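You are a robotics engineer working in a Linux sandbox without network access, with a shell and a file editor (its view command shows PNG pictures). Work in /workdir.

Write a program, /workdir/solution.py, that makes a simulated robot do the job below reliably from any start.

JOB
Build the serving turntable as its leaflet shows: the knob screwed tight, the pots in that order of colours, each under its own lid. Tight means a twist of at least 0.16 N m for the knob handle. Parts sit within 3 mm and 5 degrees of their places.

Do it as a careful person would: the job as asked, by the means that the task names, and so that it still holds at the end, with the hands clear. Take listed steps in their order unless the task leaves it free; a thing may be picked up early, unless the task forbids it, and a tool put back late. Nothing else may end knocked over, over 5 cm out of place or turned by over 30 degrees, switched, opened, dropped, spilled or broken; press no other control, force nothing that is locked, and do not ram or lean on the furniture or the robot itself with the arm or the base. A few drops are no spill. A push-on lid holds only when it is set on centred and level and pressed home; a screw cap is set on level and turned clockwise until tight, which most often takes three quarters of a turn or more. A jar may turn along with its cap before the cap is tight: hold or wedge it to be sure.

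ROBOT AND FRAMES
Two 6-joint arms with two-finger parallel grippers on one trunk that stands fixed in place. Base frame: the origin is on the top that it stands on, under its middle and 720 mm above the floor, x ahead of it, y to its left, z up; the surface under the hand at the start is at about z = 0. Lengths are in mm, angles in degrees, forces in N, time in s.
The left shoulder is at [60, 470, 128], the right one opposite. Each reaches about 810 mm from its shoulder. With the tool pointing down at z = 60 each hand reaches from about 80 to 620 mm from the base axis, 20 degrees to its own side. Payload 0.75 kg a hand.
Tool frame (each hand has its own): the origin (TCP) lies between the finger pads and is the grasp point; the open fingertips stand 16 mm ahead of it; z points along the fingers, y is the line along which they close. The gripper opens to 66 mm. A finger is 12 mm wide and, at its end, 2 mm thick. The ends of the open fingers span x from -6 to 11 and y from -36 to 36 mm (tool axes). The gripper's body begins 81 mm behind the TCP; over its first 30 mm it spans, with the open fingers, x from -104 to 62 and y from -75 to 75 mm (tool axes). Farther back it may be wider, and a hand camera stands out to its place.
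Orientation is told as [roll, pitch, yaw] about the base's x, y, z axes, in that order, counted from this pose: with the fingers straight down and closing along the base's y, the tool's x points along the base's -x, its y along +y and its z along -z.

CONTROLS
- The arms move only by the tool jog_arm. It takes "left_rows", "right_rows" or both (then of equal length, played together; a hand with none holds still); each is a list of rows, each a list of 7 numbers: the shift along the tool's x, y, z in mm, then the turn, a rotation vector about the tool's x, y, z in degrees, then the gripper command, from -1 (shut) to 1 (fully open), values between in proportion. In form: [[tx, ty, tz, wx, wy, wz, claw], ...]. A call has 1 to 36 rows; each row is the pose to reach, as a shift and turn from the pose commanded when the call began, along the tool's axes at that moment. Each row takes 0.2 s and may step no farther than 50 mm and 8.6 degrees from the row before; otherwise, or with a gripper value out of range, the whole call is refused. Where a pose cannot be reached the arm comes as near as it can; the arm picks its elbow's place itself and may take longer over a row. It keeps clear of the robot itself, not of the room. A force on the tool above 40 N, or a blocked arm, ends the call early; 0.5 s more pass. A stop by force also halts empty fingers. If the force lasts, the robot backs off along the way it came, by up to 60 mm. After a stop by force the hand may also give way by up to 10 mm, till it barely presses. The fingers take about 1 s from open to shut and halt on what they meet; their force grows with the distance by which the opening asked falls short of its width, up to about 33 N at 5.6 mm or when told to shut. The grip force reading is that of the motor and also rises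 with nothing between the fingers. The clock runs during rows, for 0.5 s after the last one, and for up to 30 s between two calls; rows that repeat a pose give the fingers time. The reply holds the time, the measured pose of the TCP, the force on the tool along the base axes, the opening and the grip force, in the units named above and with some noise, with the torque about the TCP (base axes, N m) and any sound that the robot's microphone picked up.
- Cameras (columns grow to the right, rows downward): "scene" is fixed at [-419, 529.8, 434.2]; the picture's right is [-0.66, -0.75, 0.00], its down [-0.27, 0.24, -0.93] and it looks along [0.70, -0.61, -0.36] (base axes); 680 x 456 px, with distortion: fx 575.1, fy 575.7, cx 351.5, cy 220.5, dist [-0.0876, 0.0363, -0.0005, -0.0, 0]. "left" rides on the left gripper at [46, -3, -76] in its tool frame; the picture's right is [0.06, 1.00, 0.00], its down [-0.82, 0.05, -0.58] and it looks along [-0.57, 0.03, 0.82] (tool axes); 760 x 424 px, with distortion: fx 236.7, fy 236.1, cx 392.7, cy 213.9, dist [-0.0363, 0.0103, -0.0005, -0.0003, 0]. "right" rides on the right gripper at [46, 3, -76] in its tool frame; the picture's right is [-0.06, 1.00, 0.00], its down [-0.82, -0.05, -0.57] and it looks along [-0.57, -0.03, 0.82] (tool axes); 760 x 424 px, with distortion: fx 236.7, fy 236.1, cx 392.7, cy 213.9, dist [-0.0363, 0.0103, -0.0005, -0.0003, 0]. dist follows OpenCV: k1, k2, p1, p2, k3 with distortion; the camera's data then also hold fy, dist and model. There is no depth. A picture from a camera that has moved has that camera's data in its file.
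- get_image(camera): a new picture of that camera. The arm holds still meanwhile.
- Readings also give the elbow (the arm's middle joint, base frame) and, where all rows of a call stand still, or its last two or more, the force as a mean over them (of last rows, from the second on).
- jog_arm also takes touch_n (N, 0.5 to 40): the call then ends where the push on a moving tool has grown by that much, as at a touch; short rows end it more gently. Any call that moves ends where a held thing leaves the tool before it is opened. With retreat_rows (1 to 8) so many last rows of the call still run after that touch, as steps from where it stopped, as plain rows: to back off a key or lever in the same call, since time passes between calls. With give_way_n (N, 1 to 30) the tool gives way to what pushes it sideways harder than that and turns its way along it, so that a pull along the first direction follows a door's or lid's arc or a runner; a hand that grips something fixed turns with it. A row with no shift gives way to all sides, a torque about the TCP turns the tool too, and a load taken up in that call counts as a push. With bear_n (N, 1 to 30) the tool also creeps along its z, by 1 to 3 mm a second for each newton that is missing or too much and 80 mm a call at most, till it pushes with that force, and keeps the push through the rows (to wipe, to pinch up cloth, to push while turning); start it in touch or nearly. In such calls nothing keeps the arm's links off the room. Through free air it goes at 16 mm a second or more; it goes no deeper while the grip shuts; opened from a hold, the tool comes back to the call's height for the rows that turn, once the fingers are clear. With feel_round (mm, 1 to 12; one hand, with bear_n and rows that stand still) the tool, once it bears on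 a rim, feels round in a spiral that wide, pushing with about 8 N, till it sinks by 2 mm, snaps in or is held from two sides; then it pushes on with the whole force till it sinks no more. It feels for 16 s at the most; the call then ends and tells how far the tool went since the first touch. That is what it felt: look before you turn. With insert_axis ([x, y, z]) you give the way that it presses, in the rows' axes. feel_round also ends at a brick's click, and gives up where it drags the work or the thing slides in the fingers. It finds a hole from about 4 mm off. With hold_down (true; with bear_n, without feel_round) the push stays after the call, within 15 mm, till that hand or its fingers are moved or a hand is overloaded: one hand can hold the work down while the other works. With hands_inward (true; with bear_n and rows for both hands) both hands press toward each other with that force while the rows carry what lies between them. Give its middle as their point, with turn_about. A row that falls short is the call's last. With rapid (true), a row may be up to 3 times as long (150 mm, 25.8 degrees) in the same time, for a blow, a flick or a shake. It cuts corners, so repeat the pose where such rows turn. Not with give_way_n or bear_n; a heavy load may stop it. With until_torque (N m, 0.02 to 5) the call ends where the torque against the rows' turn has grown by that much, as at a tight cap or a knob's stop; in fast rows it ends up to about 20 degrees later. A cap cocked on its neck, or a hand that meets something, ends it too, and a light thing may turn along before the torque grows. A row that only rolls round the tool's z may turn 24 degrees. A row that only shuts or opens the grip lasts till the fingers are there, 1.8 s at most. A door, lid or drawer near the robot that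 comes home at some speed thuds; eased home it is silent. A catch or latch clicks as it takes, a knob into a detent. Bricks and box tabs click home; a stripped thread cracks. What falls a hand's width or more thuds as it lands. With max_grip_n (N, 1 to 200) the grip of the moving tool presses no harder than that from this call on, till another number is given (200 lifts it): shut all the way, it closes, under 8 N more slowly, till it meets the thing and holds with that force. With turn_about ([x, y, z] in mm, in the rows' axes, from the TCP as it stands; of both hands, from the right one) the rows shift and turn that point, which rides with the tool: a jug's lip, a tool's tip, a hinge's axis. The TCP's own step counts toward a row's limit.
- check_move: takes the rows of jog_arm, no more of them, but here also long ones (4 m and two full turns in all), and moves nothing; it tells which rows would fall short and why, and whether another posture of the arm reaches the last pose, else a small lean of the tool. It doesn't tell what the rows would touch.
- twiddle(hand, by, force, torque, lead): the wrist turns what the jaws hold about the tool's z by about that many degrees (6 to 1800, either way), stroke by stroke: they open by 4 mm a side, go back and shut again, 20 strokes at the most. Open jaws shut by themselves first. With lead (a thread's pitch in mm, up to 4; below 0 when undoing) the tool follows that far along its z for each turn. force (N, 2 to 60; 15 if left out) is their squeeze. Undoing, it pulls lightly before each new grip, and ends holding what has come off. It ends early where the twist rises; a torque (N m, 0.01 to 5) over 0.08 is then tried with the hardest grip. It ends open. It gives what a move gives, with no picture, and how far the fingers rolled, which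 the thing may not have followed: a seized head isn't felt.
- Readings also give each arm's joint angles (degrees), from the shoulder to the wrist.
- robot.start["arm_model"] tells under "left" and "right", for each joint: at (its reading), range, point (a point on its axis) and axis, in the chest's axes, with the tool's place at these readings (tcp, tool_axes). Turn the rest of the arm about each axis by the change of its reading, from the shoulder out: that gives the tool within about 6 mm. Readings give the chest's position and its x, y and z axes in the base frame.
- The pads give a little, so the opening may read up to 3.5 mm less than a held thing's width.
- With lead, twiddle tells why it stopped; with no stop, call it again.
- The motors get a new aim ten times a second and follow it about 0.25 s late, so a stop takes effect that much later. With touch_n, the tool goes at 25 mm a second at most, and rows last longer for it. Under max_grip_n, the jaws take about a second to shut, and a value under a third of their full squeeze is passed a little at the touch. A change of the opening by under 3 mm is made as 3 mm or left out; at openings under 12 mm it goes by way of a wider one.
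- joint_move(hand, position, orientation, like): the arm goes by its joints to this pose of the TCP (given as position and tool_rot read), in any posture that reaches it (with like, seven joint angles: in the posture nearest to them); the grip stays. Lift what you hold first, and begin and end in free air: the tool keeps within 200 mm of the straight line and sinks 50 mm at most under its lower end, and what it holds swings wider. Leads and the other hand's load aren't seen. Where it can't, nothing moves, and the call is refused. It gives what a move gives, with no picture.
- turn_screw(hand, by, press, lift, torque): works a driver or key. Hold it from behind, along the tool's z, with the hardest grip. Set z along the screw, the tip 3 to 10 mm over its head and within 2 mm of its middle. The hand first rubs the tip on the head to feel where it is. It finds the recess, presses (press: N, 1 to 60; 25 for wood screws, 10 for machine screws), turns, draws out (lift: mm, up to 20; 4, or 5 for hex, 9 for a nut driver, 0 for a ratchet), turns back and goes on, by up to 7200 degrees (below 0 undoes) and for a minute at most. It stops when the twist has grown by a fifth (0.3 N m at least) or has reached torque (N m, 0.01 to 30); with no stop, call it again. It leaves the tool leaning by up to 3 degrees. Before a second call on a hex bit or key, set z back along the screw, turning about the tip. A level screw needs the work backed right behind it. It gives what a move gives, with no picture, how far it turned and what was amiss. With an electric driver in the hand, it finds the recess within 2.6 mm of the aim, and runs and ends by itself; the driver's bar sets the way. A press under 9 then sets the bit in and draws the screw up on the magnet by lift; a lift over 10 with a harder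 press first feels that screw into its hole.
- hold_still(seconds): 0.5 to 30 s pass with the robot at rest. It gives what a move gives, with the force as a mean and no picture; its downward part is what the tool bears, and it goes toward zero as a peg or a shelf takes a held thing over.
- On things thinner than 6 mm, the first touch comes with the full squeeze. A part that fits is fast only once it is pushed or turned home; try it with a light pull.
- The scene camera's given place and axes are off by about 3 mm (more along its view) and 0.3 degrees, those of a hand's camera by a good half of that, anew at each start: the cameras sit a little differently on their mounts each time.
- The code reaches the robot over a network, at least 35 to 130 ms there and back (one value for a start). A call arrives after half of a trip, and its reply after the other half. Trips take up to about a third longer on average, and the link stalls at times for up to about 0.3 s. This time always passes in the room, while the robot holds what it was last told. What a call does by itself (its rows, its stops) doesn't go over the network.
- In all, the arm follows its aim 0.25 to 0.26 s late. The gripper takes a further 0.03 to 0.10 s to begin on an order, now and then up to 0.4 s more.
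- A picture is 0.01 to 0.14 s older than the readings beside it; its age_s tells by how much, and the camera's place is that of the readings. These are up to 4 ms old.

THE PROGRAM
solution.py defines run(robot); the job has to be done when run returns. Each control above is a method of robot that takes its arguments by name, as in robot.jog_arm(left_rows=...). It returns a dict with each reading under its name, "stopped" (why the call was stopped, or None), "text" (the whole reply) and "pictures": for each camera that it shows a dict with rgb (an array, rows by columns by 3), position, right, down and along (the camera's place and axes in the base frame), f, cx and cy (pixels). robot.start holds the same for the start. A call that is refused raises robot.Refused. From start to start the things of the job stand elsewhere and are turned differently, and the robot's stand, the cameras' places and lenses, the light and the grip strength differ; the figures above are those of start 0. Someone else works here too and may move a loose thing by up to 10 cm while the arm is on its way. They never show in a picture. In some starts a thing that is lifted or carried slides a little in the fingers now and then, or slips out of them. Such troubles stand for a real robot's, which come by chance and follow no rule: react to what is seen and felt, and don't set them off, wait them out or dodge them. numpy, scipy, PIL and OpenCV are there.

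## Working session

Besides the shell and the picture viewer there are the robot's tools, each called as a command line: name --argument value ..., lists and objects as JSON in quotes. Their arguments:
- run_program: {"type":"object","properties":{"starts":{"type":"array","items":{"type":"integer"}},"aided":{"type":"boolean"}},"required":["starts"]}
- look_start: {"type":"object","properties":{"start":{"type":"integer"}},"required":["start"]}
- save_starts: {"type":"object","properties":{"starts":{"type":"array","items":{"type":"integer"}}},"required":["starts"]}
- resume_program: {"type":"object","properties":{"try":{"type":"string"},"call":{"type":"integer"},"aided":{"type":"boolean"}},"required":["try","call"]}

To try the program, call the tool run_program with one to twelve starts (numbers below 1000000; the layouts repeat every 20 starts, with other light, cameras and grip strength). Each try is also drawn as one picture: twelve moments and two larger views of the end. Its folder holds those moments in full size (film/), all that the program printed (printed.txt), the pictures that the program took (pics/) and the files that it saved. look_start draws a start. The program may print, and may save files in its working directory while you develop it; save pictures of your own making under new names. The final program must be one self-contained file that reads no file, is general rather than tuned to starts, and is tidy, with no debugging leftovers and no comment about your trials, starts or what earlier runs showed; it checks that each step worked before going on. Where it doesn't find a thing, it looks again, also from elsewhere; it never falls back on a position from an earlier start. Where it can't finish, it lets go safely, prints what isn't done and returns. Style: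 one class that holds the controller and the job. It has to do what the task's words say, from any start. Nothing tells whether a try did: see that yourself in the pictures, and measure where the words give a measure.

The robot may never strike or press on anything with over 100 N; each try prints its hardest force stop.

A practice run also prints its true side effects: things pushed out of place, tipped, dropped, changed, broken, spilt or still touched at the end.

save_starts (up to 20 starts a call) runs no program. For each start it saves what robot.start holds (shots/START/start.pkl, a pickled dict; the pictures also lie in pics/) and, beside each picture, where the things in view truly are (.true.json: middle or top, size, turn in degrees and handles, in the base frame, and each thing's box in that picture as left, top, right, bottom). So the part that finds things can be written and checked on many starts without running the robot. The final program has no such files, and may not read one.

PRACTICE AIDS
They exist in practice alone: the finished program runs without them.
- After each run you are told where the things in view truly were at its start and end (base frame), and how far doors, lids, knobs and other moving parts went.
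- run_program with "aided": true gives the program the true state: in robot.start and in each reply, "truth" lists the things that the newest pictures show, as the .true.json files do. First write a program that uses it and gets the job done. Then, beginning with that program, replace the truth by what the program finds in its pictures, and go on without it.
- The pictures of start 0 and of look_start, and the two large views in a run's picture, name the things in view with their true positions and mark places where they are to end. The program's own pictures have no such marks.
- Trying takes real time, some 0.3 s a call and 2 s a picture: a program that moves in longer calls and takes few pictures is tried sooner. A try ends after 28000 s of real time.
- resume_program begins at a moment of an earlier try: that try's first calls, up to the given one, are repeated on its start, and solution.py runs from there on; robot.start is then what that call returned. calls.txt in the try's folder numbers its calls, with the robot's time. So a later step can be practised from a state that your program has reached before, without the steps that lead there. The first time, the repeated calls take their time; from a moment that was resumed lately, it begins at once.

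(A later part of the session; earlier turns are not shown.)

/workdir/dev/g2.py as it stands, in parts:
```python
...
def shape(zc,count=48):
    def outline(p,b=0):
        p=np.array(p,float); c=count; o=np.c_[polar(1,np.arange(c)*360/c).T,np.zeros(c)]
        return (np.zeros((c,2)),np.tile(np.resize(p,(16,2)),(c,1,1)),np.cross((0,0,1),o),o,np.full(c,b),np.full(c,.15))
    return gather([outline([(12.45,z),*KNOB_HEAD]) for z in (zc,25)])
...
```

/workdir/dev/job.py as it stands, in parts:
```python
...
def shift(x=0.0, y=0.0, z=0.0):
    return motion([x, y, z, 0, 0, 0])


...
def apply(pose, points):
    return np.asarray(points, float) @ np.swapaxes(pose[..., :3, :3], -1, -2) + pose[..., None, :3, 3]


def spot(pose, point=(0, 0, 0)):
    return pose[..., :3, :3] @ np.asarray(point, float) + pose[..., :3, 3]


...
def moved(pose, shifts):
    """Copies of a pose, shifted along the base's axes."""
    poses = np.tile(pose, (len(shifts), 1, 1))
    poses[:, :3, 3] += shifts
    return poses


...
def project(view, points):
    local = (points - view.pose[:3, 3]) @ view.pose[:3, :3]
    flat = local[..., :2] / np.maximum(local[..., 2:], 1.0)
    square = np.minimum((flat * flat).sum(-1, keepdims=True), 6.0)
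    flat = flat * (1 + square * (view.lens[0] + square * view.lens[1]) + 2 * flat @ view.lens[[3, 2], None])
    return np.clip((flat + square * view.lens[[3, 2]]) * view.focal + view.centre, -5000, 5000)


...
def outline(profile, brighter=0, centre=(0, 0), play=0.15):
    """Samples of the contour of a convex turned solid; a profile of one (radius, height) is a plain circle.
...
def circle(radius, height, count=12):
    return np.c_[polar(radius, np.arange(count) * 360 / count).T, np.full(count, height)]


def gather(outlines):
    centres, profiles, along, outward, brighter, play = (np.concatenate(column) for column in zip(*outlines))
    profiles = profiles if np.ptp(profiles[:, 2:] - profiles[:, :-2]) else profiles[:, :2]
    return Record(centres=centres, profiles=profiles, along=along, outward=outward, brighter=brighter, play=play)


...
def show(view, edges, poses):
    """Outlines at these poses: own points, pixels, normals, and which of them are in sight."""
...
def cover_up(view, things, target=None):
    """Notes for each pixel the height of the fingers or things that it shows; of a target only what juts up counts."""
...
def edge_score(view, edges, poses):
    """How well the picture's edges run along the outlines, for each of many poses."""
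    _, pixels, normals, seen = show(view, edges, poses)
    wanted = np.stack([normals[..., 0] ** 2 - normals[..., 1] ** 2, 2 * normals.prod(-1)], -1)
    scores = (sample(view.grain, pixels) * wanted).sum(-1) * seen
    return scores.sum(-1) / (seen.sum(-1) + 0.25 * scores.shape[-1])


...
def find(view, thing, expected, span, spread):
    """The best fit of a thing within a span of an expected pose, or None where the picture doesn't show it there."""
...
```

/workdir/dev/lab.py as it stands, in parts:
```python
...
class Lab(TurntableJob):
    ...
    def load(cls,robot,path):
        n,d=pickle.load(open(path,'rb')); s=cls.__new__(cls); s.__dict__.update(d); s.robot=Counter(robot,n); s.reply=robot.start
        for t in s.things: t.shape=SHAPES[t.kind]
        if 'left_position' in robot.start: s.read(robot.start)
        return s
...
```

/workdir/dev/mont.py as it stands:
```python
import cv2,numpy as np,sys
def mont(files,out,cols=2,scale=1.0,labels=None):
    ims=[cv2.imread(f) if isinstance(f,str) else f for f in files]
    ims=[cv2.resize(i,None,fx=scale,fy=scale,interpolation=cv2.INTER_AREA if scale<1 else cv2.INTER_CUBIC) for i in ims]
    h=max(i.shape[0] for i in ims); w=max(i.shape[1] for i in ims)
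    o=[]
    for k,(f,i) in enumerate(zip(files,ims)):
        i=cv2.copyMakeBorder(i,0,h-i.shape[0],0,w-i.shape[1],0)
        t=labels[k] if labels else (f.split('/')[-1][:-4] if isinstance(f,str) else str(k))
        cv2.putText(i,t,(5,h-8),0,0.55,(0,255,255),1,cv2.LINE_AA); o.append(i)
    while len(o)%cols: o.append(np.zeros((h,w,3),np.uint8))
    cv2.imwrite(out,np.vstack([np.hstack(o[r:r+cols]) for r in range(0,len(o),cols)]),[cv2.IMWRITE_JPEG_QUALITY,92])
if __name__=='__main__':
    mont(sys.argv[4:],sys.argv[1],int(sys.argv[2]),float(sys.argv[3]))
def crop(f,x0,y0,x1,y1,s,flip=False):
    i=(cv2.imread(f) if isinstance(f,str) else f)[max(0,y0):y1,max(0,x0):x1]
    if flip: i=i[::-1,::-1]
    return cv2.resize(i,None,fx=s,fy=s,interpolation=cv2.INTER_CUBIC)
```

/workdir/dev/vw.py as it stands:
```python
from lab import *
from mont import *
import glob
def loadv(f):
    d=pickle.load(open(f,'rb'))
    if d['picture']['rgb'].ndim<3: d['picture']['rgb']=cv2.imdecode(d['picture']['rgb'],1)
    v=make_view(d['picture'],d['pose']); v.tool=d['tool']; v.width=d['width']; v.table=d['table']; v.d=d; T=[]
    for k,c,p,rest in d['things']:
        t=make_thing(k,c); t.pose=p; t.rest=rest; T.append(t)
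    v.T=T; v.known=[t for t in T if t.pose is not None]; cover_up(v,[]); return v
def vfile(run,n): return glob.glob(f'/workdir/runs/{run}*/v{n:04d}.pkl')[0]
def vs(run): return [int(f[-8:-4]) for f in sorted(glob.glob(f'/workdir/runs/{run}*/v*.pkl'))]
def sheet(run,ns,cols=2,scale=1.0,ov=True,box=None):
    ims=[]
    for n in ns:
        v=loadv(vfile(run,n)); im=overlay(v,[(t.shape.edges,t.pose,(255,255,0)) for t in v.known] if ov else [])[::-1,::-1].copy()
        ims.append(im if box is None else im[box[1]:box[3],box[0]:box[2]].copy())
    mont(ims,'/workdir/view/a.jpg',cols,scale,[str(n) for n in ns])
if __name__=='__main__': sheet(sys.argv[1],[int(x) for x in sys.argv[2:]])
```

View /workdir/view/a.jpg

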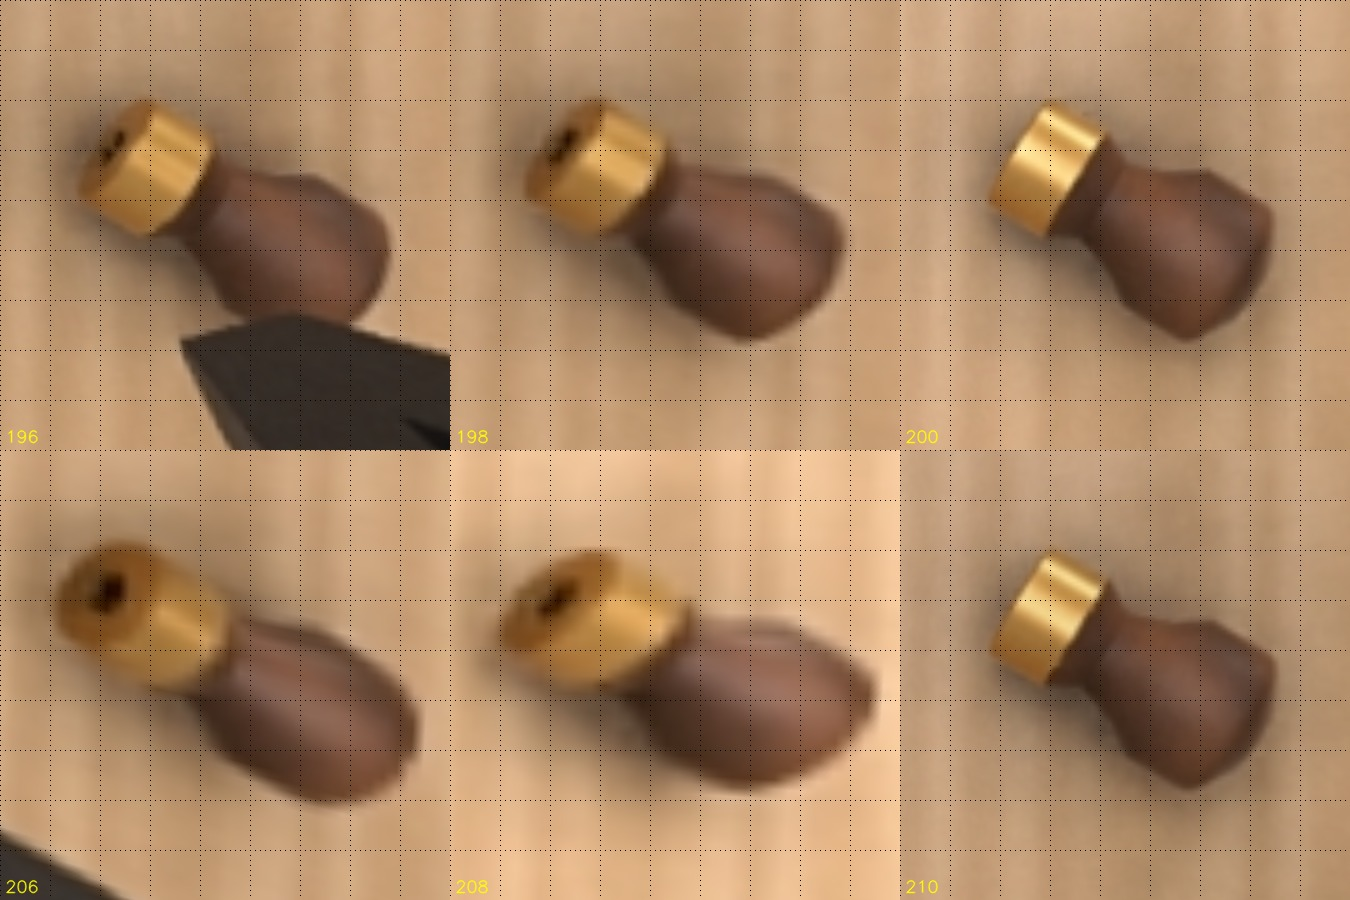

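```bash
cd /workdir/dev && cat > k5.py <<'EOF'
from vw import *
V=[]
for run in ('020_start19','021_start2','021_start4','022_start7','022_start8','022_start9','022_start6'):
    for n in vs(run):
        d=pickle.load(open(vfile(run,n),'rb')); k=[t for t in d['things'] if t[0]=='knob'][0]
        if k[2] is None or d['held']=='knob' or (run=='022_start8' and n>186): continue
        dist=np.linalg.norm(spot(d['pose'])-spot(k[2],(0,0,40)))
        if dist>300: continue
        v=loadv(vfile(run,n)); t=[t for t in v.T if t.kind=='knob'][0]; cover_up(v,v.known,t)
        if show(v,t.shape.edges,t.pose)[3].mean()<.8: continue
        v.k=t; v.run=run; v.n=n; v.dist=dist; v.ang=np.degrees(np.arccos((v.pose[2,3]-t.pose[2,3]-40)/dist)); V.append(v)
print(len(V))
def test(head,collar):
    e=gather([outline(head),outline([collar,*head],-1)]); R=[]
    for v in V:
        r=fit(v,e,v.k.pose,(3,3,5,.3,.3,5),(4,3,2,2)); R.append((v.ang,r.support,r.pose[2,3]-v.k.pose[2,3],v.k.pose[2,3]))
    R=np.array(R)
    print(head,collar,' | '.join(f'{m.sum()}: s{R[m,1].mean():.2f} z{np.median(R[m,2]):+.1f}±{R[m,2].std():.1f}' for m in (R[:,0]<25,(R[:,0]>=25)&(R[:,0]<45),R[:,0]>=45)))
test(KNOB_HEAD,(12.45,13.5))
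for h in ([(16,34),(15,49)],[(15.8,34),(15.5,48)],[(15.5,34),(15.8,47)],[(15,33),(15.8,47),(8,53)],[(15.7,34),(15.7,47.5),(0,54)],[(15,32),(15.7,47.5),(0,54)]):
    test(h,(12.45,13.5))
EOF
python k5.py
```

```text
61
[(13.5, 24.7), (15.8, 46), (15.5, 47.5)] (12.45, 13.5) 23: s0.60 z-0.4±1.6 | 27: s0.68 z+1.1±1.7 | 11: s0.59 z-0.7±0.6
[(16, 34), (15, 49)] (12.45, 13.5) 23: s0.54 z-0.8±2.8 | 27: s0.62 z+0.6±1.5 | 11: s0.60 z-2.5±0.4
[(15.8, 34), (15.5, 48)] (12.45, 13.5) 23: s0.56 z-1.0±2.7 | 27: s0.69 z+1.2±1.5 | 11: s0.62 z-1.5±0.5
[(15.5, 34), (15.8, 47)] (12.45, 13.5) 23: s0.57 z-0.7±2.3 | 27: s0.65 z+1.3±1.5 | 11: s0.53 z-0.7±1.8
[(15, 33), (15.8, 47), (8, 53)] (12.45, 13.5) 23: s0.56 z-0.9±1.9 | 27: s0.68 z+0.7±1.7 | 11: s0.64 z-0.8±0.5
[(15.7, 34), (15.7, 47.5), (0, 54)] (12.45, 13.5) 23: s0.56 z-1.2±2.5 | 27: s0.71 z+1.4±1.5 | 11: s0.58 z-0.8±0.6
[(15, 32), (15.7, 47.5), (0, 54)] (12.45, 13.5) 23: s0.58 z-0.8±1.9 | 27: s0.66 z+1.3±1.6 | 11: s0.63 z-0.8±0.5
```

```bash
cd /workdir/dev && cat >> k5.py <<'EOF'
ims=[];L=[]
for v in V:
    if v.dist<200 and len(ims)<18 and (v.k.pose[2,3]<1 or v.n%3==0):
        r=fit(v,v.k.shape.edges,v.k.pose,(3,3,1.5,.3,.3,5),(4,3,2,2))
        p=project(v,apply(r.pose,[(0,0,30)]))[0].astype(int); h=int(45*236/v.dist*.62)
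        im=np.pad(v.picture['rgb'][...,::-1],((99,99),(99,99),(0,0)))[p[1]+99-h:p[1]+99+h,p[0]+99-h:p[0]+99+h]; f=250/(2*h)
        im=cv2.resize(im,(250,250),interpolation=cv2.INTER_CUBIC)
        for q in (show(v,v.k.shape.edges,r.pose)[1]-p+h+.5)*f: cv2.circle(im,tuple(q.astype(int).tolist()),1,(255,255,0),-1)
        ims.append(im[::-1,::-1].copy()); L.append(f'{v.run[-2:]}:{v.n} {r.support:.2f}')
mont(ims,'/workdir/view/a.jpg',6,1.0,L)
EOF
sed -i 's/^test(KNOB/#test(KNOB/; s/^    test(h/    pass#test(h/' k5.py; python k5.py
```

```text
61
```

View /workdir/view/a.jpg

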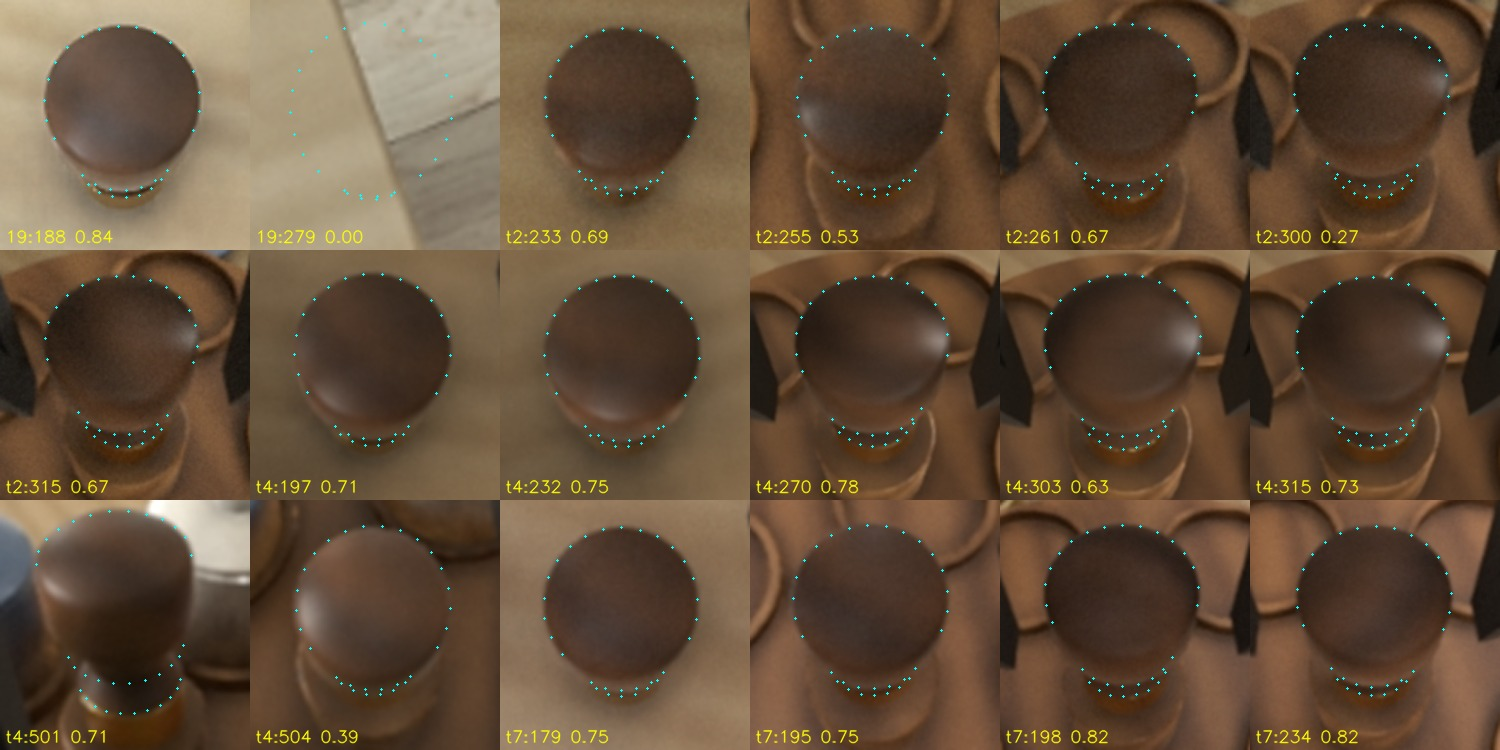

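```bash
cd /workdir/dev && cat > k6.py <<'EOF'
from vw import *
V=[]
for run in ('019_start1','021_start2','021_start4','022_start7'):
    for n in vs(run):
        d=pickle.load(open(vfile(run,n),'rb')); k=[t for t in d['things'] if t[0]=='knob'][0]
        if k[2] is None or k[2][2,3]<50 or d['held'] or sum(t[0]=='pot' and t[2][2,3]>20 for t in d['things']): continue
        v=loadv(vfile(run,n)); t=[t for t in v.T if t.kind=='knob'][0]; p=[t for t in v.T if t.kind=='platter'][0]
        if np.linalg.norm(spot(v.pose)-spot(t.pose))>260: continue
        cover_up(v,v.known,p); r=find(v,p,p.pose,12,(50,50,1.5,.3,.3,20))
        if not r: continue
        t.pose=shift(*r.pose[:2,3],t.pose[2,3]); cover_up(v,v.known,t); v.k=t; v.run=run; v.n=n; V.append(v)
print([(v.run[-2:],v.n,round(v.k.pose[2,3]-87,1)) for v in V])
def test(name,e):
    R=[]
    for v in V:
        P=moved(v.k.pose,np.outer(np.arange(-12,12.1,.5),(0,0,1))); sc=edge_score(v,e,P)
        r=fit(v,e,P[sc.argmax()],(.5,.5,3,.3,.3,5),(4,3,2,2)); R.append(f'{r.pose[2,3]-87:.1f}/{r.support*100:.0f}')
    print(name,' '.join(R))
test('old',SHAPES['knob'].edges)
for h,pl in (([(15.3,33),(15.7,47.5),(0,54)],.15),([(15.3,33),(15.7,47.5),(0,54)],.4),([(15.8,34),(15.7,47.5),(0,54)],.4)):
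    test(pl,gather([outline(h,play=pl),outline([(12.45,13.5),*h],-1,play=pl)]))
EOF
python k6.py
```

```text
[('t2', 255, np.float64(9.0)), ('t2', 257, np.float64(4.9)), ('t2', 261, np.float64(4.9)), ('t2', 268, np.float64(3.7)), ('t2', 275, np.float64(2.5)), ('t2', 283, np.float64(1.2)), ('t2', 292, np.float64(0.0)), ('t2', 300, np.float64(0.0)), ('t2', 307, np.float64(0.0)), ('t2', 315, np.float64(0.0)), ('t2', 331, np.float64(0.0)), ('t4', 251, np.float64(9.0)), ('t4', 253, np.float64(7.2)), ('t4', 256, np.float64(7.2)), ('t4', 263, np.float64(6.0)), ('t4', 270, np.float64(4.8)), ('t4', 278, np.float64(3.5)), ('t4', 289, np.float64(2.3)), ('t4', 296, np.float64(1.1)), ('t4', 303, np.float64(0.0)), ('t4', 315, np.float64(0.0)), ('t4', 328, np.float64(0.0)), ('t4', 330, np.float64(0.7)), ('t7', 193, np.float64(9.0)), ('t7', 195, np.float64(6.7)), ('t7', 198, np.float64(6.7)), ('t7', 206, np.float64(5.5)), ('t7', 214, np.float64(4.3)), ('t7', 224, np.float64(3.0)), ('t7', 234, np.float64(1.8)), ('t7', 241, np.float64(0.6)), ('t7', 250, np.float64(0.0)), ('t7', 256, np.float64(0.0)), ('t7', 269, np.float64(0.0))]
old 6.7/61 6.8/49 7.4/69 6.8/69 5.6/69 4.8/71 3.5/73 2.0/67 1.6/73 0.5/67 0.5/53 7.6/45 8.5/49 8.2/73 7.0/78 5.9/71 4.7/78 4.1/78 3.2/63 2.0/77 0.8/73 -0.1/53 -11.3/0 7.6/63 7.8/75 7.5/84 6.8/78 5.8/78 4.7/80 3.5/78 2.7/78 1.7/73 0.8/80 -0.1/75
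0.15 7.9/59 7.0/43 7.1/67 6.8/75 5.7/61 4.6/71 3.7/67 2.5/69 1.6/65 0.5/69 0.2/47 5.7/41 7.8/47 8.1/61 6.8/78 5.9/73 4.7/78 4.1/69 3.1/65 2.0/65 0.6/61 -0.8/43 -11.3/0 7.3/57 7.5/67 7.4/77 6.3/69 5.7/75 4.2/71 2.6/71 2.4/65 1.6/73 0.9/67 -0.5/71
0.4 7.8/59 6.5/57 7.1/75 6.7/84 5.5/82 4.7/82 3.6/78 2.4/75 1.6/77 0.4/80 0.1/57 5.7/59 7.6/55 8.1/69 6.8/82 6.0/80 4.6/82 4.1/75 3.1/77 2.0/78 0.8/77 -0.8/51 -11.3/0 7.2/69 7.6/67 7.4/86 6.4/80 5.6/78 4.3/80 2.7/78 2.6/71 1.7/73 0.8/73 -0.5/75
0.4 7.5/55 6.5/59 7.0/71 6.7/82 5.5/84 4.6/84 3.5/84 2.2/80 1.4/78 0.2/82 0.1/55 5.0/63 7.5/57 8.1/69 6.7/77 5.8/80 4.5/73 3.9/78 3.1/77 2.0/80 0.9/75 -0.3/55 -11.3/0 7.0/63 7.3/67 7.3/88 6.3/80 5.4/86 4.4/82 3.1/80 2.4/71 1.3/77 0.6/78 -0.6/67
```

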